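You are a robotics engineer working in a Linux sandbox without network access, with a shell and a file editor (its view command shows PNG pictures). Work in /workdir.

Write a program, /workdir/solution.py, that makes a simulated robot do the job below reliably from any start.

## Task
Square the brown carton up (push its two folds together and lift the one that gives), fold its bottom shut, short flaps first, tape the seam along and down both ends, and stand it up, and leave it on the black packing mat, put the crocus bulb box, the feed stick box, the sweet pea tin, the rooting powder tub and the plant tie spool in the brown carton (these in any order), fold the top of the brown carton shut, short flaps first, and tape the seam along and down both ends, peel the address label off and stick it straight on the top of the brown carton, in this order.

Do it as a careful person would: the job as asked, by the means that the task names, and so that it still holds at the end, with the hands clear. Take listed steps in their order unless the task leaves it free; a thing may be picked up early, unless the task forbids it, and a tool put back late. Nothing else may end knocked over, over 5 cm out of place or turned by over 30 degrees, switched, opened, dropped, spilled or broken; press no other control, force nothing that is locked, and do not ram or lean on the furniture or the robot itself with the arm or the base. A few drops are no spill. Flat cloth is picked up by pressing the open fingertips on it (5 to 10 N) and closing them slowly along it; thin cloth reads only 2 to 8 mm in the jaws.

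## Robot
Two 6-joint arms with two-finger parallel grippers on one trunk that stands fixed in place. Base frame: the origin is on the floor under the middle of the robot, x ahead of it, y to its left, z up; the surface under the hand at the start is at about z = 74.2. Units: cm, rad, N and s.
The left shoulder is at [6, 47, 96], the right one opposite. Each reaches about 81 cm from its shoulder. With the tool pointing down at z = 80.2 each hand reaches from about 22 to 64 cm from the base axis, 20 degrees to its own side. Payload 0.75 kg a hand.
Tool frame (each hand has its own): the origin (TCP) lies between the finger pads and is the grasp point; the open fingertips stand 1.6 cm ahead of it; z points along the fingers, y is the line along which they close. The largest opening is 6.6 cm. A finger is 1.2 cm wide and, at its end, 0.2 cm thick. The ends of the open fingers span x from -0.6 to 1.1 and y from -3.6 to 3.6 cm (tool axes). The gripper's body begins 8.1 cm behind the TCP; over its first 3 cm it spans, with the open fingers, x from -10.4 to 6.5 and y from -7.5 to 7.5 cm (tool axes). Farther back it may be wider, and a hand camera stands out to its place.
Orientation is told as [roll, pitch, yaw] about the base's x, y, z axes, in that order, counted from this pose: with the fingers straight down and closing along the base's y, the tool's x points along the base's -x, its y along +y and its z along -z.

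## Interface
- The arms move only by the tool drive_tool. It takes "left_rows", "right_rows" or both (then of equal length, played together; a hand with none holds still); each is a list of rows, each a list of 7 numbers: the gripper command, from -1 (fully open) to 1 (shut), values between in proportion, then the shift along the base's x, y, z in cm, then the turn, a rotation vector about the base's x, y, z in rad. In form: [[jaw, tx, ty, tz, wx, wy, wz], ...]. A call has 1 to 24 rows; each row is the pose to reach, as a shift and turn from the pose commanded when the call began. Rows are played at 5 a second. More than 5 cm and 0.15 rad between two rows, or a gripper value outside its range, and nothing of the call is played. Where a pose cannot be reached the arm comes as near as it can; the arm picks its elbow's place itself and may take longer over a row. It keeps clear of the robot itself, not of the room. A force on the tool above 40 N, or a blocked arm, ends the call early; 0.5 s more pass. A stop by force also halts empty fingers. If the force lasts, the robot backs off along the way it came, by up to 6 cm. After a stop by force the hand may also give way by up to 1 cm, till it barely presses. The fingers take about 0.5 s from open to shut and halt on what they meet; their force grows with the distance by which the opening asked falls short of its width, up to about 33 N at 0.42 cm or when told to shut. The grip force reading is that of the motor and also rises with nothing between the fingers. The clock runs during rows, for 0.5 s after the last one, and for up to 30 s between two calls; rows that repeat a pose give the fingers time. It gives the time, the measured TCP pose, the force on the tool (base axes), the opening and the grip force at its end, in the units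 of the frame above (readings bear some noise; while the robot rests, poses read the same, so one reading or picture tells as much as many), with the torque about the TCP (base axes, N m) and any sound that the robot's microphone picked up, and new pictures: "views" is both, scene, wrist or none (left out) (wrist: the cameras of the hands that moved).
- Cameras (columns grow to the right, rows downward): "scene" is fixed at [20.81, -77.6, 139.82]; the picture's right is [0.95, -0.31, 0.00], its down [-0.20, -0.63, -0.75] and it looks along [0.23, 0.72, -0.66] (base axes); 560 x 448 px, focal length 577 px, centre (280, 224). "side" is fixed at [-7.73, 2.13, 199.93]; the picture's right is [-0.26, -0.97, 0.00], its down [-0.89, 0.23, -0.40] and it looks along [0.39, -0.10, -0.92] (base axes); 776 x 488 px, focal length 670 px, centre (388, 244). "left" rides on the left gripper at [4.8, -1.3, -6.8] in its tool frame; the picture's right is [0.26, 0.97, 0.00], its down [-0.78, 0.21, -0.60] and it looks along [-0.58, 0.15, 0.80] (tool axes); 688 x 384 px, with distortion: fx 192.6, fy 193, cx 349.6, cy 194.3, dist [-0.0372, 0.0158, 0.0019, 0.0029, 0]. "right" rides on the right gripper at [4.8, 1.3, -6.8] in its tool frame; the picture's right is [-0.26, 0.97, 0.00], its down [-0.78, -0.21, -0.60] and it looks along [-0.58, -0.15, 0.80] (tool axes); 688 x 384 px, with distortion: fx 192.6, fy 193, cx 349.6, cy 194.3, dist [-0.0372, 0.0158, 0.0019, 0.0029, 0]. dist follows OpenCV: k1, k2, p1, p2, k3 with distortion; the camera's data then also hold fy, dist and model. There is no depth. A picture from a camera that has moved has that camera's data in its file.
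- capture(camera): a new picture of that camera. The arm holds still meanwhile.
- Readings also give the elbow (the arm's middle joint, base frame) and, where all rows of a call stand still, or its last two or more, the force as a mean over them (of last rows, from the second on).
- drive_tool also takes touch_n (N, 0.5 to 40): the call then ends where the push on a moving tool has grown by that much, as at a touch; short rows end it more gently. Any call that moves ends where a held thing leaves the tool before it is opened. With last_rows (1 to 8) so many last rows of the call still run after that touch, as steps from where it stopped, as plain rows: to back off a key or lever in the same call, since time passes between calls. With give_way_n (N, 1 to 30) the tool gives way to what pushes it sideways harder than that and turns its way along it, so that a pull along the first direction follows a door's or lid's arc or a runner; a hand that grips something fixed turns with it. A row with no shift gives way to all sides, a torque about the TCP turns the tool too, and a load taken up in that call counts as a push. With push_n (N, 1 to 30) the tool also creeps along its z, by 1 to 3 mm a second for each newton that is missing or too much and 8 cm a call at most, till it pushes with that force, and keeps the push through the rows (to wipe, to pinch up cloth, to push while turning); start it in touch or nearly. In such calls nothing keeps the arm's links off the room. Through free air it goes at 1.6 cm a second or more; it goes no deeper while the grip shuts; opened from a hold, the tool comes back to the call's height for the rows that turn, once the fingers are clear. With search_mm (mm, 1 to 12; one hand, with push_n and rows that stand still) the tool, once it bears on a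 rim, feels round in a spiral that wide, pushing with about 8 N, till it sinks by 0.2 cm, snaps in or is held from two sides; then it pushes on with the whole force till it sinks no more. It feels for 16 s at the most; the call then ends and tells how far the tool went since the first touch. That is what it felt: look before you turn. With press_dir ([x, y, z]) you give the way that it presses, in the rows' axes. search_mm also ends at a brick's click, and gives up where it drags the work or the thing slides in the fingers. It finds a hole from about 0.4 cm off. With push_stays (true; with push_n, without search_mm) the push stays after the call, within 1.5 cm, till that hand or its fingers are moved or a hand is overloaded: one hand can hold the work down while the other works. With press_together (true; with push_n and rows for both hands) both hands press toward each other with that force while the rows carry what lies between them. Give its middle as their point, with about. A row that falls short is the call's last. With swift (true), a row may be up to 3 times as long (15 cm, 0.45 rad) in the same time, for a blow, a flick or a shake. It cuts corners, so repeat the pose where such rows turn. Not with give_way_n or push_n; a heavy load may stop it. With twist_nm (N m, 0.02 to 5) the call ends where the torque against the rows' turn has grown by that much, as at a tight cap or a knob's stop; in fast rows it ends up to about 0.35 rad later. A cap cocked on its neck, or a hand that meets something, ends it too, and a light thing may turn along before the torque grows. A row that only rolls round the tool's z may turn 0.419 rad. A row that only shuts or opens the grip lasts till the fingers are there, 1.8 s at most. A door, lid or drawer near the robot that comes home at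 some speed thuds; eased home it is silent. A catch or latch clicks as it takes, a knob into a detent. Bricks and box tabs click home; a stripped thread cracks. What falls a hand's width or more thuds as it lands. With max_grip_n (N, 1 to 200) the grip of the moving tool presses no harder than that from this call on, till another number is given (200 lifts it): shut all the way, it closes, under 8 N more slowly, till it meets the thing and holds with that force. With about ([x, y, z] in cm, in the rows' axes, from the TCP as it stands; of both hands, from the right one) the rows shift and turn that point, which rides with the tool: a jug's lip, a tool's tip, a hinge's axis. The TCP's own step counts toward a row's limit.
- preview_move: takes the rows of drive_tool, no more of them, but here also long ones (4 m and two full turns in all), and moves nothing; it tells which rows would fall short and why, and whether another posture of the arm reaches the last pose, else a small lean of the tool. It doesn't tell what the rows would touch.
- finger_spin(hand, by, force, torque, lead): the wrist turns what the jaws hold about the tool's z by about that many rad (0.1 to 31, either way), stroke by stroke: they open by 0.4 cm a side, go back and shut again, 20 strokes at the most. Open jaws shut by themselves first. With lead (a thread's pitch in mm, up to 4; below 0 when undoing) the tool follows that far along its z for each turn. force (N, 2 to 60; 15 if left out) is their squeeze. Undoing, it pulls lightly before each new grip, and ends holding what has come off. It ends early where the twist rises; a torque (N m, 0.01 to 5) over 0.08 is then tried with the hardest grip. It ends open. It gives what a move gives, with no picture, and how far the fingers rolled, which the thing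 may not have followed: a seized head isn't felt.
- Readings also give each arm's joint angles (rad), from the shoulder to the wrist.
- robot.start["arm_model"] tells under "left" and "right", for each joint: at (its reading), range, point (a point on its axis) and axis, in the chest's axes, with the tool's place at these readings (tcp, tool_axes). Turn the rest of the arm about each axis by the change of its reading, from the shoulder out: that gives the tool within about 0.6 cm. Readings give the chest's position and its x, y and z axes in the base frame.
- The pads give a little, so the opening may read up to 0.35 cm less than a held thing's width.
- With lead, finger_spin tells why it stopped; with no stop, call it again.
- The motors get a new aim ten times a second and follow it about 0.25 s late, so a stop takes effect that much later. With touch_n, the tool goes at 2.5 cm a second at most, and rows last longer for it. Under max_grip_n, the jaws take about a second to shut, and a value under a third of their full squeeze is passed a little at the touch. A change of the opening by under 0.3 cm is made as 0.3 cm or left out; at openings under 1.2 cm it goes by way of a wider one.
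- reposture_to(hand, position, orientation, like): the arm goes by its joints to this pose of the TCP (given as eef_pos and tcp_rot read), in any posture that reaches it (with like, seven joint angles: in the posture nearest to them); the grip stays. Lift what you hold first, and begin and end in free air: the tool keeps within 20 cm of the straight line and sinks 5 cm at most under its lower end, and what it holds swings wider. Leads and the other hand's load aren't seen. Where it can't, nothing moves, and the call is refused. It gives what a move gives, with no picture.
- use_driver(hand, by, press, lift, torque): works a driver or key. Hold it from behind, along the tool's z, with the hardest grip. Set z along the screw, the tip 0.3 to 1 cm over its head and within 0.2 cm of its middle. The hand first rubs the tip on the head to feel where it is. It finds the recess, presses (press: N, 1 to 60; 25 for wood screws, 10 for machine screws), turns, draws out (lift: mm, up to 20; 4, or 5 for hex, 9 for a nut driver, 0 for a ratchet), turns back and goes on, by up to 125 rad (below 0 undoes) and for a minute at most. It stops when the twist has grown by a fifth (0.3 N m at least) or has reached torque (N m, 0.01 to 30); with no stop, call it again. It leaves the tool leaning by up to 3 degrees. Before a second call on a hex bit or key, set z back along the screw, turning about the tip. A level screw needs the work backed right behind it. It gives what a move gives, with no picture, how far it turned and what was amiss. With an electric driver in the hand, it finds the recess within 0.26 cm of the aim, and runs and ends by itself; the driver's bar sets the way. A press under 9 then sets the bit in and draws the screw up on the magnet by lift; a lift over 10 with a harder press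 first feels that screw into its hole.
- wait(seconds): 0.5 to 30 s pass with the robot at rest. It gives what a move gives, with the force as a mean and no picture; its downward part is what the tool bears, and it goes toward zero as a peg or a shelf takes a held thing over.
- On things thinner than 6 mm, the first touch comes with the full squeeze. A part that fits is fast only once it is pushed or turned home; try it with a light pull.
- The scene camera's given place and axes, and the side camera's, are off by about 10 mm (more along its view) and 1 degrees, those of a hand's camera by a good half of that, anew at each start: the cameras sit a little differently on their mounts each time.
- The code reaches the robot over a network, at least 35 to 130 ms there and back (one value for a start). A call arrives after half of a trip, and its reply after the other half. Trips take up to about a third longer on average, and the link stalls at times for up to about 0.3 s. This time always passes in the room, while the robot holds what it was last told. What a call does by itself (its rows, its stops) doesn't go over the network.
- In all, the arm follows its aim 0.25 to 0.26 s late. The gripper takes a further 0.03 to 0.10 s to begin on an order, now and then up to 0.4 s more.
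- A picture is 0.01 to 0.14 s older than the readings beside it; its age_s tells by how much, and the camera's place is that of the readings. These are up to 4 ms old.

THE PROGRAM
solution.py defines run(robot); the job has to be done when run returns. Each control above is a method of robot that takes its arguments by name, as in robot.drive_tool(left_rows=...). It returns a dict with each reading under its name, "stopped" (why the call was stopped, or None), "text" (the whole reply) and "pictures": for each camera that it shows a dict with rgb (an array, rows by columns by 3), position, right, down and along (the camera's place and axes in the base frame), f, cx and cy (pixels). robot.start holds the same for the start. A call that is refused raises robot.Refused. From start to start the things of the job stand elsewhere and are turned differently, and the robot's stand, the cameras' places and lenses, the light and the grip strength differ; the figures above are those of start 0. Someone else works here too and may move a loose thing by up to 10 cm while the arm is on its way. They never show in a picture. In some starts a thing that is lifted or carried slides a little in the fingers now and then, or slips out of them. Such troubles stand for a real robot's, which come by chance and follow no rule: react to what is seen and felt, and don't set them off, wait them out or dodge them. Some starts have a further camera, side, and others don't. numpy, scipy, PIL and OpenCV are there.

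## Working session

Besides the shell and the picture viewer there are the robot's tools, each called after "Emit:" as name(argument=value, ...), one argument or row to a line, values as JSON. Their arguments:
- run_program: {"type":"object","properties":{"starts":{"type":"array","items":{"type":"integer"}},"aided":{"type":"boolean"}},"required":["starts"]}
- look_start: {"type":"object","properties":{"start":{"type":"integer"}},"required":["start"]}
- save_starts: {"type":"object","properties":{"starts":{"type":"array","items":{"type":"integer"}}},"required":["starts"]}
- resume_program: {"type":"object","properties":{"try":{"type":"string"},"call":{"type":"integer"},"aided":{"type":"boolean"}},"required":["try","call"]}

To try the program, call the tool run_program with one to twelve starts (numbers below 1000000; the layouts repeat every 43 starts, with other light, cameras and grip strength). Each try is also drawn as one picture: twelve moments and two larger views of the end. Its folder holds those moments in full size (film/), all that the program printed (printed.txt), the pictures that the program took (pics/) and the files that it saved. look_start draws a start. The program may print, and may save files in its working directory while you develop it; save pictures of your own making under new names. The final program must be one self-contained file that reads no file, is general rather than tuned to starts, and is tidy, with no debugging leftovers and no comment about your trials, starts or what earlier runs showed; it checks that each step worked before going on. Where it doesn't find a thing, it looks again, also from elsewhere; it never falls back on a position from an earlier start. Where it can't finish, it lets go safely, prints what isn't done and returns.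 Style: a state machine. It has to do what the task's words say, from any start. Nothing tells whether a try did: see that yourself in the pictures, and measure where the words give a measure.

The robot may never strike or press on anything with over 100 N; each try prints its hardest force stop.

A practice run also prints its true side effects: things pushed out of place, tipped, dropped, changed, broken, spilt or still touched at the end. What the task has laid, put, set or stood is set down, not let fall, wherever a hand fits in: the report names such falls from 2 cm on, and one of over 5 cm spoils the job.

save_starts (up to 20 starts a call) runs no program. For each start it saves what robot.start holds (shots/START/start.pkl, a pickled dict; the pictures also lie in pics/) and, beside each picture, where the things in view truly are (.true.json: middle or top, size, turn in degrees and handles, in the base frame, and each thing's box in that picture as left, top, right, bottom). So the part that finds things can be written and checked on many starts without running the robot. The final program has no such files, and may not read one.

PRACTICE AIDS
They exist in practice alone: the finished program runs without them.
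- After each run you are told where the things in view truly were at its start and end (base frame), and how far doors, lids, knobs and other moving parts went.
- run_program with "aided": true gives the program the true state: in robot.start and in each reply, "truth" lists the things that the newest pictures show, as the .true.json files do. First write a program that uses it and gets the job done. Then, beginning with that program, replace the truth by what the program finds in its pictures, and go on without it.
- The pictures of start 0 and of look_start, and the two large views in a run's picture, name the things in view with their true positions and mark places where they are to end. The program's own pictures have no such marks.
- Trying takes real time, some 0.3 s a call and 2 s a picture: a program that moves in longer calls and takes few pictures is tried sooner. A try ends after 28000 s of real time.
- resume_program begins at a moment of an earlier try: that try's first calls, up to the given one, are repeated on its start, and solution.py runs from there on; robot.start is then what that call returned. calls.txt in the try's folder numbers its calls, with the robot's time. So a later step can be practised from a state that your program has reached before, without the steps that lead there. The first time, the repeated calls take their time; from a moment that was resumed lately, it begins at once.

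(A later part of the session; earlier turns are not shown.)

```bash
cd /workdir; wc -l src/*.py; cat src/70_job.py
```

```text
  168 src/10_geometry.py
  254 src/20_arms.py
  132 src/30_routes.py
  228 src/40_cameras.py
  172 src/50_vision.py
  190 src/60_things.py
  635 src/70_job.py
 1779 total
# ---------------------------------------------------------------------------- the job

SURVEY = [(34, 16, 100, 0, 0, 0), (25, 11, 106, -15, -20, 55), (24, 15, 94, -35, 15, 55), (33, 38, 98, -35, 25, 50),
          (30, 30, 104, 0, -15, 0), (32, 35, 108, 20, -25, -60), (34, 17, 93, 35, 20, -55), (28, 42, 102, 0, 0, -25)]
PITCHES = (0, -10, -20, 10, -30, 20, -40, -50)         # of a hand that takes a thing; below 0 toward its camera
HOVER, FLOOR_Z = 5.0, 75.3
SPLAYED = -40.0                         # how the long top flaps rest while the carton is packed
SLOTS = {'feed stick box': (3.4, 0, 16), 'crocus bulb box': (-3.0, 0, -12), 'sweet pea tin': (3.7, 2.4, 10),
         'rooting powder tub': (-2.8, 4, -5), 'plant tie spool': (3.2, 4.6, 5)}     # across, above the floor, hand's roll
CLOSING_YAW = -45.0                     # of the seam, for which both hands reach all flaps
ROLLER, GUN_MIDDLE = vec(18.6, 3.36, -0.9), vec(8.6, -0.6, -0.9)       # of the gun in the hand, in tool axes
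GUN_BALLS = np.array([[*ROLLER, 3.2], [15, 1, -.9, 3.5], [8.1, -2.3, -.9, 6.2], [-4.9, 0, -.9, 2.5], [-9, 0, -.9, 2]])


def gun_tool(yaw, tilt):
    """Tool axes that stand the gun on its roller over a seam at that yaw, the handle tilted to lead the way."""
    return frame(azimuth(yaw + 90), azimuth(yaw) * sin(tilt) - Z * cos(tilt))


def astride(thing, place, turn, pitch, roll=0.0):
    """A goal for the fingers on both sides of a thing that stands at place (x, y, yaw, z)."""
    x, y, yaw, z = place
    tool = about(Z, yaw + turn) @ about(X, roll) @ about(Y, pitch) @ DOWN
    return Goal(vec(x, y, z + max(0.8, thing.size[2] - 2) + thing.size[1] / 2 * abs(sin(roll))), tool)


def survey_goal(arm, x, y, z, roll, pitch, yaw):
    """A pose of the left hand, or its mirror image for the right one."""
    s = -SIGN[arm.side]
    return Goal(vec(x, s * (y + 3) - 3, z), about(Z, s * yaw) @ about(X, s * roll) @ about(Y, pitch) @ DOWN, point=ZERO)


def furniture(mat):
    """What stands fixed round a mat that has its middle there."""
    return dict(table=Solid((60, 0, TABLE_Z - 10), (200, 300, 20.2)), stand=STAND, pole=Solid((-8, 0, 120), (10, 10, 90)),
                planter=Solids(Solid(mat + vec(18.5, 48, 25 + up + 25), (width, width, 50), round=True)
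                               for up, width in ((0, 19), (5, 21.5), (10, 24))),
                leaflet=Solid(mat + vec(36.5, 19, 10.5), (10, 43, 31), about(Y, 30)))


class Job:
    """The state machine. Each state is a method that returns the name of the next one."""

    def __init__(self, link):
        self.robot = Robot(link)
        self.eyes = Eyes(self.robot)
        self.left, self.right = self.robot.arms
        self.mat, self.gun, self.label, self.carton = packing_mat(), TapeGun(), address_label(), flat_carton()
        self.goods = goods()            # those that are still to be packed
        self.in_hand = None             # (arm, thing, the goal at which it was taken)
        self.attempt = 0

    # ------------------------------------------------------------------------ looking

    def note(self, thing):
        self.robot.room[thing.name] = thing.solid()

    def viewpoint(self, arm, target, turn=0.0, distance=35.0):
        """A goal from which the hand's camera sees the target from that arm's side."""
        sight = -unit(azimuth(-SIGN[arm.side] * (105 + turn)) + Z)
        return Goal(target - distance * sight, frame(sight, -X) @ about(Y, 15), point=self.eyes.mounts[arm.side][0])

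    def look_at(self, target, turn=0.0, arms=None):
        arms = arms or self.robot.arms
        self.robot.travel({arm: self.viewpoint(arm, target, turn) for arm in arms})
        return self.eyes.look(*self.eyes.mounts)

    def search(self, thing, views):
        """Look for a thing all over the bench."""
        x, y = self.mat.pose[:2]
        taken = [self.robot.room[name] for name in ('carton', 'tape gun', 'feeder') if name != thing.name]
        return thing.find(views, (22, x + 24, y - 42, y + 60), taken)

    def locate(self, thing, arms=None):
        """Look at a thing, again and from elsewhere till it is seen."""
        for turn in (0, 25, -20):
            views = self.look_at(at_height(thing.centre, max(82, thing.base + thing.size[2] - 4)), turn, arms)
            if thing.track(views) or thing.track(views, spread=3) or self.search(thing, views):
                self.note(thing)
                return views
        raise Failed('the %s is not to be seen' % thing.name)

    def park(self, *arms):
        self.robot.travel({arm: survey_goal(arm, *SURVEY[-1]) for arm in arms})

    # ------------------------------------------------------------------------ states

    def survey(self):
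        """Look round, work out the true geometry of arms and cameras, and find all things."""
        robot, views = self.robot, []
        robot.room = dict(bench=Solid((60, 0, TABLE_Z), (200, 300, 20)), hanging=Solid((60, 36, 124), (30, 46, 52)),
                          back=Solid((80, 0, 85), (46, 90, 40)), pole=Solid((-8, 0, 120), (10, 10, 90)))
        for arm in robot.arms:
            robot.reposture(arm, arm.p + Z, DOWN, 1)
        for pose in SURVEY:
            robot.travel({arm: survey_goal(arm, *pose) for arm in robot.arms})
            views += self.eyes.look(*SIGN)
        views += self.eyes.look(*(name for name in self.eyes.mounts if name not in SIGN))
        if min(map(self.eyes.calibrate(views).get, SIGN)) < 200:
            raise Failed('the cameras do not agree')
        views = views[:4] + views[8:10] + views[12:14] + views[16:]
        if not (self.carton.find(views, (22, 62, -45, 20))
                and self.mat.track(views, (*self.carton.pose[:2], 0), 5, rounds=20)):
            raise Failed('the carton is not to be seen on its mat')
        x, y = self.mat.pose[:2]
        if not (self.gun.find(views, (22, 72, y - 42, y - 10)) and self.label.find(views, (x + 12, x + 34, y - 26, y - 4))):
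            raise Failed('the tape gun or the label is not to be seen')
        robot.room = furniture(vec(x, y, TABLE_Z))
        robot.room['feeder'] = Solid(self.label.centre + self.label.axes @ vec(1.9, 0, 0), (15.6, 13, 8), self.label.axes)
        self.note(self.carton)
        self.note(self.gun)
        for thing in self.goods:
            if not self.search(thing, views):
                raise Failed('the %s is not to be seen' % thing.name)
            self.note(thing)
        self.spot = vec(max(37.5, x - 3.5), np.clip(-10, y - 8, y + 8), 0)
        self.stage = vec(max(27.5, x - 11.5), self.spot[1] + 23, TABLE_Z)
        return 'make_room'

    def at_fold(self, arm, pose, height=0.0, out=0.0, lean=14.0, along=0.0):
        """A goal for the edges of the left fingertips, or the right hand's outer pad, at a fold of the flat carton."""
        side = azimuth(pose[2] - 90 * SIGN[arm.side])
        place = vec(*pose[:2], MAT_Z + height) + (18.55 + out) * side
        if arm is self.left:
            return Goal(place, leaning(side, lean, -side), 5.3, TIP + 0.6 * X)
        return Goal(place + along * azimuth(pose[2]), leaning(side, 14, -azimuth(pose[2])), FULL_WIDTH, TIP - 3.3 * Y)

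    def square_up(self):
        """Slide the flat carton to the middle of the mat, push its folds together and lift the right one."""
        robot, left, right = self.robot, self.left, self.right
        self.locate(self.carton)
        start, (x, y, _) = self.carton.pose, self.mat.pose

        def room(pose, outs, *posture):
            return min(sum(min(robot.clearance(arm, self.at_fold(arm, pose, -0.5, out, *posture), ['table', 'carton']), 0.5)
                           for arm in robot.arms) for out in outs)

        lean, along = max(product(range(-1, 30, 3), (0, -2.4, 2.4)),
                          key=lambda posture: room(start, (0, 1.2), *posture) - abs(posture[0] - 8) / 100)
        end = max((vec(max(39, x - 2.5) + dx, y + dy, 0) for dx in (0, 2, -2) for dy in (0, -1, 1, -2, 2)),
                  key=lambda pose: room(pose, (0, 2), 14, along))
        robot.travel({arm: self.at_fold(arm, start, 3.5, 0.9, lean, along) for arm in robot.arms}, gap=1.2)
        for height in (1.4, 0.7):
            robot.move_both(lambda arm: [self.at_fold(arm, start, height, 0.9, lean, along)[:2]], step=1.2)
        robot.feel(robot.arms, -Z, 2.4)
        heights = {left: left.at[2] - MAT_Z - 0.1, right: right.at[2] - MAT_Z + (0.65, 0.45, 0.8)[self.attempt % 3]}

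        def squeeze(arm, share, force, lift=0.0):
            pose = start + (end - start) * share
            place, tool = self.at_fold(arm, pose, heights[arm], 0, lean + (14 - lean) * share, along)[:2]
            inward = azimuth(pose[2] + 90 * SIGN[arm.side]) - SIGN[arm.side] * lift / 37 * Z
            return place + (vec(0, lift ** 2 / 74, lift) if arm is right else -0.04 * lift * Z), tool, force * inward

        robot.move(right, (at_height(right.wanted, MAT_Z + heights[right] + 0.5),), (at_height(right.wanted, MAT_Z + heights[right]),))
        robot.move_both(lambda arm: [squeeze(arm, 0, 0), squeeze(arm, 0, 4)], touching=True, step=0.4)
        dbg('touch %.2f' % norm(left.at - right.at))
        robot.move_both(lambda arm: [squeeze(arm, share, 4) for share in np.linspace(0, 1, 10)] + [squeeze(arm, 1, 8)],
                        touching=True)
        flat = norm(left.at - right.at)
        dbg('flat %.2f h %.2f' % (flat, right.at[2] - MAT_Z - heights[right] + 0.65))
        check(flat > 36.7, 'a finger slipped over a fold')
        for force in range(8, 27, 2):
            robot.move_both(lambda arm: [squeeze(arm, 1, force, 5.3)], touching=True, step=0.6)
            given = flat - norm(left.at - right.at)
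            if given > 0.4:
                break
        dbg('f%d %.2f' % (force, given))
        check(0.4 < given < 2, 'the fold did not give')
        self.bend_over()
        return 'stand_on_top'

    def bend_over(self):
        """Lead the lifted fold on and well past upright, so that the tube springs back to square."""
        robot, left, right = self.robot, self.left, self.right
        first = at_height(left.at, left.wanted[2] + 0.35)
        pinned, x = first - Y * np.clip(first[1] + 9, 0, 9), right.wanted[0]

        def pin(angle):
            share = (cos(22) - cos(angle)) / (cos(22) - cos(70))
            return first + (pinned - first + 0.25 * Z) * share, leaning(Y, 14 + 11 * share, -Y)

        def corner(angle, down=0.0):
            return vec(x, pin(min(angle, 70))[0][1] - 22 - 15 * cos(angle), MAT_Z + 0.35 + 15 * sin(angle) - down)

        robot.move_both(lambda arm: [(*pin(angle), -force * Y) if arm is left else (corner(angle), None, force * Y)
                                     for angle, force in zip(range(25, 71, 3), [6, 4, 3] + [1.5] * 13)], touching=True)
        dbg('70')
        robot.play({left: left.line(*[(pinned + (0.25 + share * 0.4) * Z, leaning(Y, 25 + 13 * share, -Y)) for share in np.linspace(0, 1, 8)]),
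                    right: right.line(*[(corner(70 + 22 * share, 0.3 * share), leaning(-Y, 14 - 8 * share, -X), ZERO)
                                        for share in np.linspace(0, 1, 9)[1:]], (corner(92, 1.3),), step=2)})
        dbg('92')
        robot.move(left, (pinned + 2 * Y + 3 * Z, None, ZERO), (pinned + 12 * (Y + Z),))
        robot.move(right, *[(corner(*step),) for step in ((100, 1.3), (110, 1.1), (120, 0.9), (132, 0.8))], step=1, touching=True)
        dbg('132')
        robot.wait(6)
        robot.move(right, *[(corner(*step),) for step in ((120, 0.2), (110, 0), (100, -0.3))],
                   (corner(90, -3) - Y,), (corner(90, -8) - 12 * Y,), step=2)
        self.carton = Tube()
        self.carton.pose = vec(*(pinned - 11.2 * Y)[:2], 0, 90)
        self.note(self.carton)
        self.locate(self.carton)
        check(abs(self.carton.pose[3] - 90) < 15, 'the carton does not stay square')

    def stand_on_top(self):
        """Take the tube by a bottom flap and stand it on its top flaps."""
        robot, right, tube = self.robot, self.right, self.carton
        along, across = tube.axes.T[:2]
        grip, tool = tube.back_wall - 5.4 * along, frame(along, -across)
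        robot.travel({self.left: survey_goal(self.left, *SURVEY[-1]),
                      right: Goal(grip - 10.5 * along + 2.2 * Z, tool, 6, ZERO)})
        robot.move(right, (grip - 4 * along + 2 * Z,), (grip - 2 * along,), (grip,), step=2)
        robot.settle(right)
        robot.set_opening(right, 0, rows=2)
        dbg('gripped')
        self.carton = carton = Carton(UPTURNED_RIM, (*self.spot[:2], CLOSING_YAW, 90 - tube.pose[3], 0, 0, 0, 0))
        end = carton.at(-7.7 * sin(carton.pose[3]), -7.7, 0.35)
        robot.move(right, (grip + 7 * Z,), (at_height(grip, 102) + 2 * Y, about(across, 35) @ tool),
                   (at_height(end, 102), frame(-Z, -carton.e)), (end + 2 * Z,), step=2.5)
        robot.move(right, (end + 0.7 * Z,), step=1)
        robot.move(right, (end - 0.1 * Z,), step=0.5, touching=True)
        dbg('down')
        robot.set_opening(right, 3.3, rows=2)
        robot.shift(right, 11 * Z)
        self.note(carton)
        return 'fold_short_flaps'

    def fold_short_flaps(self):
        carton = self.carton
        self.locate(carton)
        for which in (0, 1):
            if carton.flaps[which] < 90:
                self.fold_short_flap(which)
                carton.flaps[which] = 45
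                self.locate(carton)
                check(carton.flaps_seen[which] > 40, 'a short flap still stands')
                carton.flaps[which] = 90
        return 'seal'

    def fold_short_flap(self, which):
        """Press on the flap's edge with the sloping back of a finger, then pinch it against its wall."""
        robot, right, carton = self.robot, self.right, self.carton
        way, angle = (1, -1)[which], carton.flaps[which]
        out, hinge = way * azimuth(carton.pose[2] - carton.pose[3]), carton.at(11.15 * way)
        upright = frame(-Z, np.cross(out, Z) * way)

        def tool(lean):
            return about(np.cross(out, Z), lean) @ upright

        def on_edge(angle, force=0.0, up=0.0):
            edge = hinge + FLAP * (Z * cos(angle) - out * sin(angle))
            return edge + 2.5 * (out * cos(24) - Z * sin(24)) + up * Z, tool(42), -force * (Z + 0.2 * out)

        robot.travel({right: Goal(*on_edge(angle - 5, 0, 3)[:2], FULL_WIDTH, TIP - 3.5 * Y * np.sign(upright[:, 1] @ out))})
        robot.move(right, on_edge(angle, 0, 1))
        robot.move(right, on_edge(angle), on_edge(angle + 2, 3.5),
                   *[on_edge(step, np.interp(step, (20, 40), (7, 4.2))) for step in np.arange(angle + 12, 62, 8)],
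                   *[(hinge - 5.4 * out + up * Z, tool(lean), -4.9 * Z) for up, lean in ((1.5, 29), (0.7, 10), (0.1, 0))],
                   (hinge - 4.2 * out - 3 * Z, about(np.cross(Z, upright[:, 0]), 10) @ upright), step=1, touching=True)
< truncated lines 268-369 >
...ngle)) - 0.6 * face,
                    leaning(out, 40, out), force * face)

        robot.travel({arm: Goal(*in_flap(arm, -25, 0, 6)[:2], 0) for arm in robot.arms})
        robot.settle(*robot.arms)
        robot.move_both(lambda arm: [in_flap(arm, -25), in_flap(arm, -10, 1)]
                        + [in_flap(arm, angle, 2) for angle in np.linspace(0, 75, 9)], touching=True, step=1.5)
        dbg('splayed')
        robot.wait(2)
        robot.move_both(lambda arm: [in_flap(arm, 55, 0, 1), in_flap(arm, 20, 0, 3), in_flap(arm, 20, 0, 9)], step=2)
        carton.flaps[2:] = SPLAYED
        self.note(carton)
        self.locate(carton)
        check(carton.flaps_seen[2:].mean() < -15, 'the long top flaps are still in the way')
        return 'swing_round'

    def swing_round(self):
        """Take the carton by an end wall and turn it on the mat to where it is packed and shut."""
        robot, right, carton = self.robot, self.right, self.carton
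        start, end = carton.pose[:3], vec(*self.spot[:2], CLOSING_YAW + 180)

        def on_wall(share, up):
            x, y, yaw = start + (end - start) * share
            return vec(x, y, carton.rim + up) - 11.2 * azimuth(yaw), leaning(-azimuth(yaw + 90), 12, azimuth(yaw + 90))

        robot.travel({self.left: survey_goal(self.left, *SURVEY[-1]), right: Goal(*on_wall(0, 10), 5)})
        robot.move(right, on_wall(0, -0.3))
        robot.settle(right)
        robot.set_opening(right, 0, rows=2)
        dbg('wall')
        check(0.1 < right.width < 0.8, 'the end wall is not in the hand')
        robot.move(right, *[on_wall(share, -0.2) for share in np.linspace(0, 1, 13)], step=2, touching=True)
        robot.set_opening(right, 4.3)
        robot.shift(right, 11 * Z)
        carton.pose = vec(*end[:2], CLOSING_YAW, *carton.pose[[3, 5, 4, 7, 6]])
        self.note(carton)
        self.locate(carton)
        return 'pack'

    # ------------------------------------------------------------------------ the goods

    def grips(self, arm, thing, place, need, pitches=PITCHES, skews=(0, 20, -20), skip=()):
        """The ways (turn, pitch) for a hand to come down astride a thing there with room to spare, handiest first."""
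        ahead = heading(place[:2] - arm.true.shoulder[:2])
        turns = sorted(range(0, 360, 180 if thing.period else 30), key=lambda turn: abs(wrap(place[2] + turn - ahead)))
        for skew, pitch, turn in product(skews if thing.period and thing.size[1] < 5.3 else (0,), pitches, turns):
            tip, tool = astride(thing, place, turn + skew, pitch)[:2]
            if all(self.robot.clearance(arm, Goal(tip + up * Z, tool), (thing.name, *skip)) > need for up in (0.6, HOVER)):
                yield turn + skew, pitch

    def plan(self, arm, thing, places):
        """A grip on the thing, and the first of the places where it can be set down with that grip; or None."""
        for need in (0.9, 0.2):
            tried = set()
            for turn, pitch in self.grips(arm, thing, thing.place, need):
                for place in () if pitch in tried else places:
                    for release in self.grips(arm, thing, place, need, (pitch,), (0,)):
                        return (turn, pitch), place, release
                tried.add(pitch)

    def pick_up(self, arm, thing, grip):
        """Look at the thing from just above, take it and lift it."""
        robot, before = self.robot, thing.pose
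        tip, tool = astride(thing, thing.place, *grip)[:2]
        robot.travel({arm: Goal(tip + HOVER * Z, tool)})
        if not thing.track(self.eyes.look(arm.side)) or norm((thing.pose - before) * [1, 1, 0.1]) > 2.5:
            self.look_for(thing)
            raise Failed('the %s is not where it was' % thing.name)
        tip, tool = astride(thing, thing.place, *grip)[:2]
        robot.move(arm, (tip + 3 * Z, tool))
        robot.settle(arm)
        robot.move(arm, (tip,), step=1, touching=True)
        dbg('astride')
        robot.set_opening(arm, 0, rows=2)
        self.in_hand = arm, thing, (tip, tool)
        self.check_grip()
        del robot.room[thing.name]
        ends = np.outer([-1, 0, 1], np.cross(tool[:, 1], Z)) * (thing.size[0] - thing.size[1]) / 2
        arm.carried = np.c_[(thing.centre + ends - tip) @ tool + TIP, np.full(3, thing.size[1] / 2 + 0.2)]
        robot.move(arm, (tip + HOVER * Z,), step=2)
        dbg('lifted')

    def check_grip(self):
        arm, thing, _ = self.in_hand
        check(-0.8 < arm.width - thing.size[1] < 0.6, 'the %s is not in the hand' % thing.name)

    def set_down(self, tip, tool, up=HOVER):
        """Carry the thing in the hand to above its place, lower it, let go and draw back."""
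        robot, (arm, thing, _) = self.robot, self.in_hand
        robot.travel({arm: Goal(tip + up * Z, tool, 0)}, speed=0.8)
        self.check_grip()
        robot.move(arm, (tip + 2.5 * Z,), step=2.5)
        robot.settle(arm)
        robot.move(arm, (tip + 0.1 * Z,), step=0.8, touching=True)
        dbg('set')
        robot.set_opening(arm, min(FULL_WIDTH, thing.size[1] + 1), rows=2)
        self.in_hand = None
        arm.empty_hand()
        robot.move(arm, (tip + 3 * Z - 1.5 * tool[:, 1] * tool[2, 1],), step=1.5, touching=True)
        robot.move(arm, (tip + up * Z,), opening=FULL_WIDTH)

    def bring(self, arm, thing, places):
        """Move a thing to the first of the places that will do. False if the arm has no way to."""
        plan = self.plan(arm, thing, places)
        if plan:
            grip, place, release = plan
            self.park(self.robot.other(arm))
            self.pick_up(arm, thing, grip)
            self.set_down(*astride(thing, place, *release)[:2])
            thing.pose, thing.base = place[:3], place[3]
            self.note(thing)
        return bool(plan)

    def look_for(self, thing):
        """Look all over the bench for one of the goods."""
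        robot, views, thing.base = self.robot, [], TABLE_Z
        for pose in (SURVEY[k] for k in (7, 4, 0, 5, 3, 1)):
            goals = {arm: survey_goal(arm, *pose) for arm in robot.arms}
            robot.travel({arm: goal for arm, goal in goals.items() if robot.clearance(arm, goal) > 2})
            views += self.eyes.look(*(SIGN if views else self.eyes.mounts))
            if len(views) > 5 and self.search(thing, views):
                return self.note(thing)
        raise Failed('the %s is not to be seen' % thing.name)

    def keep_out(self):
        """Where no goods may stand: round the carton's spot, and where goods pass from hand to hand."""
        return [Solid(at_height(self.spot, TABLE_Z), (33, 33, 20), round=True),
                Solid(self.stage, (13, 13, 20), round=True)]

    def is_in_the_way(self, thing):
        robot, zones = self.robot, self.keep_out()[:1 if thing is self.goods[0] else 2]
        if any(thing.solid().distance(at_height(zone.centre, thing.centre[2])) < zone.half[0] for zone in zones):
            return True
        others = [name for name in robot.room if name != thing.name]
        if self.carton.flat and max(robot.clearance(self.left, self.at_fold(self.left, self.carton.pose, 0, 0.9, lean), others)
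                                    for lean in (2, 14)) < -0.2:
            return True
        robot.room['open carton'] = Carton(UPRIGHT_RIM, (*self.spot[:2], CLOSING_YAW, 0, 0, 0, SPLAYED, SPLAYED)).solid()
        hemmed_in = not any(self.grips(self.left, thing, thing.place, 0.3, skip=[other.name for other in self.goods]))
        del robot.room['open carton']
        return hemmed_in

    def free_places(self, thing):
        """Places to the left of the mat that are clear of everything, the nearest first."""
        x, y = self.mat.pose[:2]
        solids = self.keep_out() + [other.solid() for other in self.goods if other is not thing]
        places = [vec(px, py, heading(vec(px, py) - self.left.true.shoulder[:2]), TABLE_Z)
                  for px in np.arange(x - 9, x + 19, 3) for py in np.arange(max(y + 31, 12), 50, 3)]
        places = [place for place in places
                  if Solids(solids).distance(at_height(place, TABLE_Z + 1)) > thing.size[0] / 2 + 3.5]
        return sorted(places, key=lambda place: norm(place[:2] - thing.pose[:2]))

    def make_room(self):
        """Move aside the goods that will be in the way, or that no hand will get at once the carton stands."""
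        for thing in sorted(self.goods, key=lambda thing: -thing.pose[1]):
            if not self.is_in_the_way(thing):
                continue
            if not self.bring(self.left, thing, self.free_places(thing)):
                x, y = self.carton.pose[:2]
                check(self.carton.flat and thing.base == TABLE_Z
                      and self.bring(self.right, thing, [vec(x - 3, min(y + 12, 0), yaw, MAT_Z + 1.1) for yaw in (90, 60)]),
                      'no hand gets at the %s' % thing.name)
            return 'make_room'
        return 'square_up' if self.carton.flat else 'pack'

    def pack(self):
        """Put the next of the goods into the carton: the left hand brings it near, the right one puts it in."""
        robot, right, carton, thing = self.robot, self.right, self.carton, self.goods[0]
        options = dict(pitches=(-15, -10, -20, -5, -25), skews=(0,))
        grip = next(self.grips(right, thing, thing.place, 0.3, **options), None)
        if grip is None:
            places = [vec(*(self.stage[:2] + way), yaw, TABLE_Z) for way in product((0, 2), (0, 2, -2, 4)) for yaw in (65, 50, 80)]
            places = [place for place in places if any(self.grips(right, thing, place, 0.9, **options))]
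            check(self.bring(self.left, thing, places), 'the %s cannot be brought to the carton' % thing.name)
            return 'pack'
        self.park(self.left)
        self.pick_up(right, thing, grip)
        across, up, roll = SLOTS[thing.name]
        slot = vec(*carton.at(0, across)[:2], carton.pose[2], FLOOR_Z + up)
        self.set_down(*astride(thing, slot, 0, grip[1], roll)[:2], up=20 - up)
        thing.pose, thing.base = slot[:3], slot[3]
        thing.track(self.eyes.look('right'))
        self.goods.pop(0)
        return 'pack' if self.goods else 'done'

    # ------------------------------------------------------------------------ taping

    def rolling_up(self, shares):
        """Stops for the roller's lower end while the gun, which is too heavy to lift flat, rolls upright on it."""
        lying, upright = frame(-Z, self.gun.axes[:, 0]), gun_tool(CLOSING_YAW, 10)
        tools = [between((ZERO, lying), (ZERO, upright), share)[1] for share in shares]
        aside = np.clip(35 + self.gun.pose[1] - self.carton.pose[1], 0, 6) * np.clip(4 * shares - 0.5, 0, 1)
        return [(at_height(self.gun.pose, TABLE_Z + 0.1 + 1.2 * norm(tool[:2, 2])) - way * Y, tool)
                for tool, way in zip(tools, aside)]

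    def at_handle(self, up=0.0, ahead=0.0):
        axes = self.gun.axes
        return at_height(self.gun.pose, 76 + up) + axes @ vec(ahead - 18.6, 3.36, 0), axes @ about(X, 10.5) @ frame(-Z, X)

    def bend_right_wrist(self, bend):
        """Swing the wrist over to its other bend, at a place with free air all round."""
        place, tools = vec(36, -48, 95), {1: DOWN, -1: about(X, 20) @ frame(-Z, X)}
        if self.right.bend != bend:
            self.robot.travel({self.right: Goal(place, tools[-bend], self.right.opening, ZERO)})
            self.robot.reposture(self.right, place, tools[bend], bend)

    def take_gun(self):
        robot, right = self.robot, self.right
        self.bend_right_wrist(-1)
        robot.travel({right: Goal(*self.at_handle(17, 4), 4.3, ZERO)})
        check(self.gun.track(self.eyes.look('right')), 'the tape gun is not to be seen')
        robot.move(right, self.at_handle(6))
        robot.move(right, self.at_handle(), step=1.2)
        robot.settle(right)
        robot.set_opening(right, 0, rows=2)
        dbg('gun')
        check(1.6 < right.width < 3.3, 'the tape gun is not in the hand')
        del robot.room[self.gun.name]
        right.point, right.load = ROLLER + 2.9 * Z, (0.002, GUN_MIDDLE)
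        robot.move(right, *self.rolling_up(np.linspace(0.12, 1, 17)), touching=True)
        right.load, right.carried = (0.005, GUN_MIDDLE), GUN_BALLS
        robot.shift(right, 4.7 * Z)
        dbg('up')
        check(abs(right.width - 2.1) < 0.3, 'the tape gun sits askew in the hand')

    def put_gun_back(self):
        robot, right = self.robot, self.right
        stops = self.rolling_up(np.linspace(1, 0.125, 15))
        robot.travel({right: Goal(stops[0][0] + 6.7 * Z, stops[0][1], 0, ROLLER + 2.9 * Z)})
        robot.move(right, (stops[0][0] + 1.2 * Z,), step=1.5)
        right.load = (0.002, GUN_MIDDLE)
        robot.move(right, *stops, touching=True)
        right.empty_hand()
        right.point = ZERO
        robot.move(right, self.at_handle(), step=1, touching=True)
        robot.set_opening(right, 4.3, rows=2)
        self.note(self.gun)
        robot.move(right, self.at_handle(6), self.at_handle(17, 4))
        self.gun.track(self.eyes.look('right'))
        self.bend_right_wrist(1)

    def tape_seam(self):
        """Roll the tape up one end wall, along the seam and down the other wall, where the blade cuts it."""
        robot, left, right, carton = self.robot, self.left, self.right, self.carton

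        def roller(s, up, tilt, along=0.0, down=0.0):
            return carton.at(s, 0, up), gun_tool(carton.pose[2], tilt), along * carton.e - down * Z

        def roll(*steps, touching=True):
            robot.move(right, *[roller(*step) for step in steps], step=1, touching=touching)
            gun_dbg(carton)

        robot.travel({right: Goal(*roller(15, -5.3, -10)[:2], 0, ROLLER)})
        robot.settle(right)
        gun_dbg(carton)
        roll((12.7, -5.3, -10), (12.6, -5.3, -10, -4))
        roll((12.6, 0.5, -10, -4))
        roll((11.8, 1.8, -10, -3, -1), (9.5, 1.8, -10, -1, 2), (8.5, 1.8, -10, 0, 8), (2.5, 1.8, -5, 0, 8))
        robot.move(left, (None, None, ZERO), (left.wanted + 3 * Z - carton.e,))
        side, hold = azimuth(carton.pose[2] + 125), carton.at(1, 4, 0.55)
        robot.travel({left: Goal(hold + 10 * (side + Z), leaning(side, 58, -Z), 0)})
        roll((-3.5, 1.8, 10, 0, 8), (-9.5, 1.8, 45, 0, 8))
        robot.move(left, (hold + 1.5 * Z,))
        robot.move(left, (hold, None, -16 * Z), touching=True)
        roll((-11.6, 1.7, 54, 0, 5), (-13.1, 1, 57, 0, 2), (-13.5, -0.3, 59), (-13.1, -1, 59))
        roll((-12.5, -1.3, 59, 4), (-12.5, -4.6, 59, 4))
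        for up, tilt in ((-5, 54), (-5.4, 49), (-5.8, 44), (-6.2, 39)):
            roll((-12.5, up, tilt, 4))
        roll((-15.5, -6.4, 35), (-18, -6.4, 29), (-18, 5, 23), touching=False)
        robot.move(left, (None, None, ZERO), (hold + 6 * (Z + carton.n),))


def run(robot):
    job, state = Job(robot), 'survey'
    while state != 'done':
        state = getattr(job, state)()
```

```bash
cd /workdir; sed -n 262,375p src/70_job.py
```

```text
        robot.set_opening(right, 5.5)
        robot.shift(right, 12 * Z)

    def seal(self):
        """Fold the long flaps down, hold them, and tape the seam."""
        self.fold_long_flaps()
        self.locate(self.carton, [self.right])
        self.take_gun()
        self.tape_seam()
        self.put_gun_back()
        return 'turn_over' if self.carton.rim == UPTURNED_RIM else 'done'

    def fold_long_flaps(self):
        """Push the flaps down in turn, the other hand steadying the carton; then the left one holds both."""
        robot, left, right, carton = self.robot, self.left, self.right, self.carton
        e, n = carton.e, carton.n
        tools = {left: leaning(0.64 * n - 0.77 * e, 50, -0.77 * n - 0.64 * e) @ about(Z, -20), right: leaning(-n, 24, -n)}
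        first = {left: carton.flaps[2], right: carton.flaps[3]}

        def on_flap(arm, angle, force=0.0, up=0.0, back=0.0, lever=5.8):
            out, late = -SIGN[arm.side] * n, np.clip((angle - 40) / 45, 0, 1)
            face = out * cos(angle) + Z * sin(angle)
            place = (carton.at(late * (1.2 if arm is right else -2.2), 0, 0.35 + up) + (7.7 + back) * out
                     + (lever - 1.3 * late) * (Z * cos(angle) - out * sin(angle)) + 0.5 * face)
            return place, tools[arm], -force * (out * cos(angle - 20 + 20 * late) + Z * sin(angle - 20 + 20 * late))

        def pushing(arm):
            return [(angle, np.interp(angle, (first[arm], first[arm] + 15, 60, 90), (2, 6, 7, 12)))
                    for angle in np.linspace(first[arm], 90, 16)]

        def steadying(force=0.0, back=0.0):
            return on_flap(left, first[left], 0, 0, back, 2)[:2] + (-force * n,)

        robot.travel({arm: Goal(*on_flap(arm, first[arm] - 10, 0, 3, 3)[:2], opening)
                      for arm, opening in ((right, FULL_WIDTH), (left, 0))})
        robot.move_both(lambda arm: [steadying(0, 2) if arm is left else on_flap(right, first[right], 0, 0, 2)])
        robot.move_both(lambda arm: [steadying(force * np.interp(angle, (30, 85), (0.7, 0.15))) if arm is left else
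                                     on_flap(right, angle, force) for angle, force in [(first[right], 0)] + pushing(right)],
                        touching=True)
        dbg('right down')
        carton.pose[:2] += n[:2] * np.clip((left.at - left.wanted) @ n, -2.5, 2.5)
        robot.move(left, steadying(0, 1), on_flap(left, first[left], 0, 0, 1),
                   *[on_flap(left, *step) for step in pushing(left)], touching=True)
        dbg('down')
        robot.play({right: right.line((right.wanted + 2.5 * e,), step=1.5),
                    left: left.line(*[on_flap(left, *step) for step in ((88, 8), (86, 4), (80, 0), (70, 0, 0.5),
                                                                        (60, 0, 1, 1), (50, 0, 2, 2))])}, free=[left])
        robot.move(left, (carton.at(-5, 2, 7), leaning(-e, 48, -Z)), opening=FULL_WIDTH)
        robot.move(left, (carton.at(-5, 1, 3), None, -2 * Z), (carton.at(-5, 0, 0.55), None, -16 * Z), step=1, touching=True)
        robot.move(right, (None, None, ZERO), (right.wanted + 5 * Z - 3 * n,))
        dbg('held')
        carton.flaps[:] = 90
        self.note(carton)

    def turn_over(self):
        """Take the carton by two opposite corners, roll it over in the air and stand it on its taped bottom."""
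        robot, carton = self.robot, self.carton
        self.locate(carton)
        start, end = carton.at(0, 0, -6.7), at_height(self.spot, MAT_Z + 7)
        top = vec(min(start[0], end[0], 38) - 1, (start[1] + end[1]) / 2, 94.5)
        over = about(carton.e - carton.n, 180) @ carton.axes
        landed = about(Z, CLOSING_YAW - carton.pose[2]) @ over

        def at_corner(arm, middle, axes, pitch, force=10.0, out=0.0):
            e, n, up = axes.T
            corner, inward = SIGN[arm.side] * (HALF_LENGTH * e - HALF_WIDTH * n), SIGN[arm.side] * unit(n - e)
            return (middle + corner + inward * (3.3 - out - 0.6 * abs(sin(pitch))),
                    frame(inward * cos(pitch) - up * sin(pitch), up), -force * unit(corner))

        def hold(steps, **options):
            robot.move_both(lambda arm: [at_corner(arm, *step) for step in steps], touching=True, step=9, **options)

        robot.travel({arm: Goal(*at_corner(arm, start, carton.axes, 30, 0, 6)[:2]) for arm in robot.arms})
        robot.settle(*robot.arms)
        hold([(start, carton.axes, 30, 0, out) for out in (4, 2, 1.2, 0.6, 0.2)]
             + [(start, carton.axes, 30, force) for force in (2, 5, 8, 10, 10)])
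        span = norm(self.left.at - self.right.at)
        dbg('held %.2f' % span)
        hold([(start + (top - start) * [t * t, t * t, t], carton.axes, 30 - 20 * t) for t in np.linspace(0, 1, 9)]
             + [(top, about(carton.e - carton.n, angle) @ carton.axes, 10 * cos(angle)) for angle in range(5, 181, 5)])
        dbg('rolled %.2f' % norm(self.left.at - self.right.at))
        hold([(end + (top - end) * [t * t, t * t, t], between((end, landed), (top, over), t)[1], 28 * t - 38)
              for t in np.linspace(1, 0.04, 13)] + [(end - down * Z, landed, -38) for down in (0, 0.4, 0.8, 0.8)])
        dbg('landed %.2f' % norm(self.left.at - self.right.at))
        hold([(end + up * Z, landed, -38, force, out)
              for force, out, up in ((5, 0, -0.4), (0, 0, 0), (0, 1, 0), (0, 3, 0), (0, 5, 1), (0, 7, 4), (0, 8, 8), (0, 8, 12))])
        self.carton = Carton(UPRIGHT_RIM, (*end[:2], CLOSING_YAW + 90, 0, 0, 0, 0, 0))
        self.note(self.carton)
        return 'open_top'

    def open_top(self):
        """Bend the long top flaps outward, to make way for the hand."""
        robot, carton = self.robot, self.carton
        self.locate(carton)

        def in_flap(arm, angle, force=0.0, up=0.0):
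            out = -SIGN[arm.side] * carton.n
            face = out * cos(angle) - Z * sin(angle)
            return (carton.at(0, 0, up) + 7.5 * out + 5.5 * (out * sin(angle) + Z * cos(angle)) - 0.6 * face,
                    leaning(out, 40, out), force * face)

        robot.travel({arm: Goal(*in_flap(arm, -25, 0, 6)[:2], 0) for arm in robot.arms})
        robot.settle(*robot.arms)
        robot.move_both(lambda arm: [in_flap(arm, -25), in_flap(arm, -10, 1)]
                        + [in_flap(arm, angle, 2) for angle in np.linspace(0, 75, 9)], touching=True, step=1.5)
        dbg('splayed')
        robot.wait(2)
        robot.move_both(lambda arm: [in_flap(arm, 55, 0, 1), in_flap(arm, 20, 0, 3), in_flap(arm, 20, 0, 9)], step=2)
        carton.flaps[2:] = SPLAYED
        self.note(carton)
        self.locate(carton)
        check(carton.flaps_seen[2:].mean() < -15, 'the long top flaps are still in the way')
        return 'swing_round'
```

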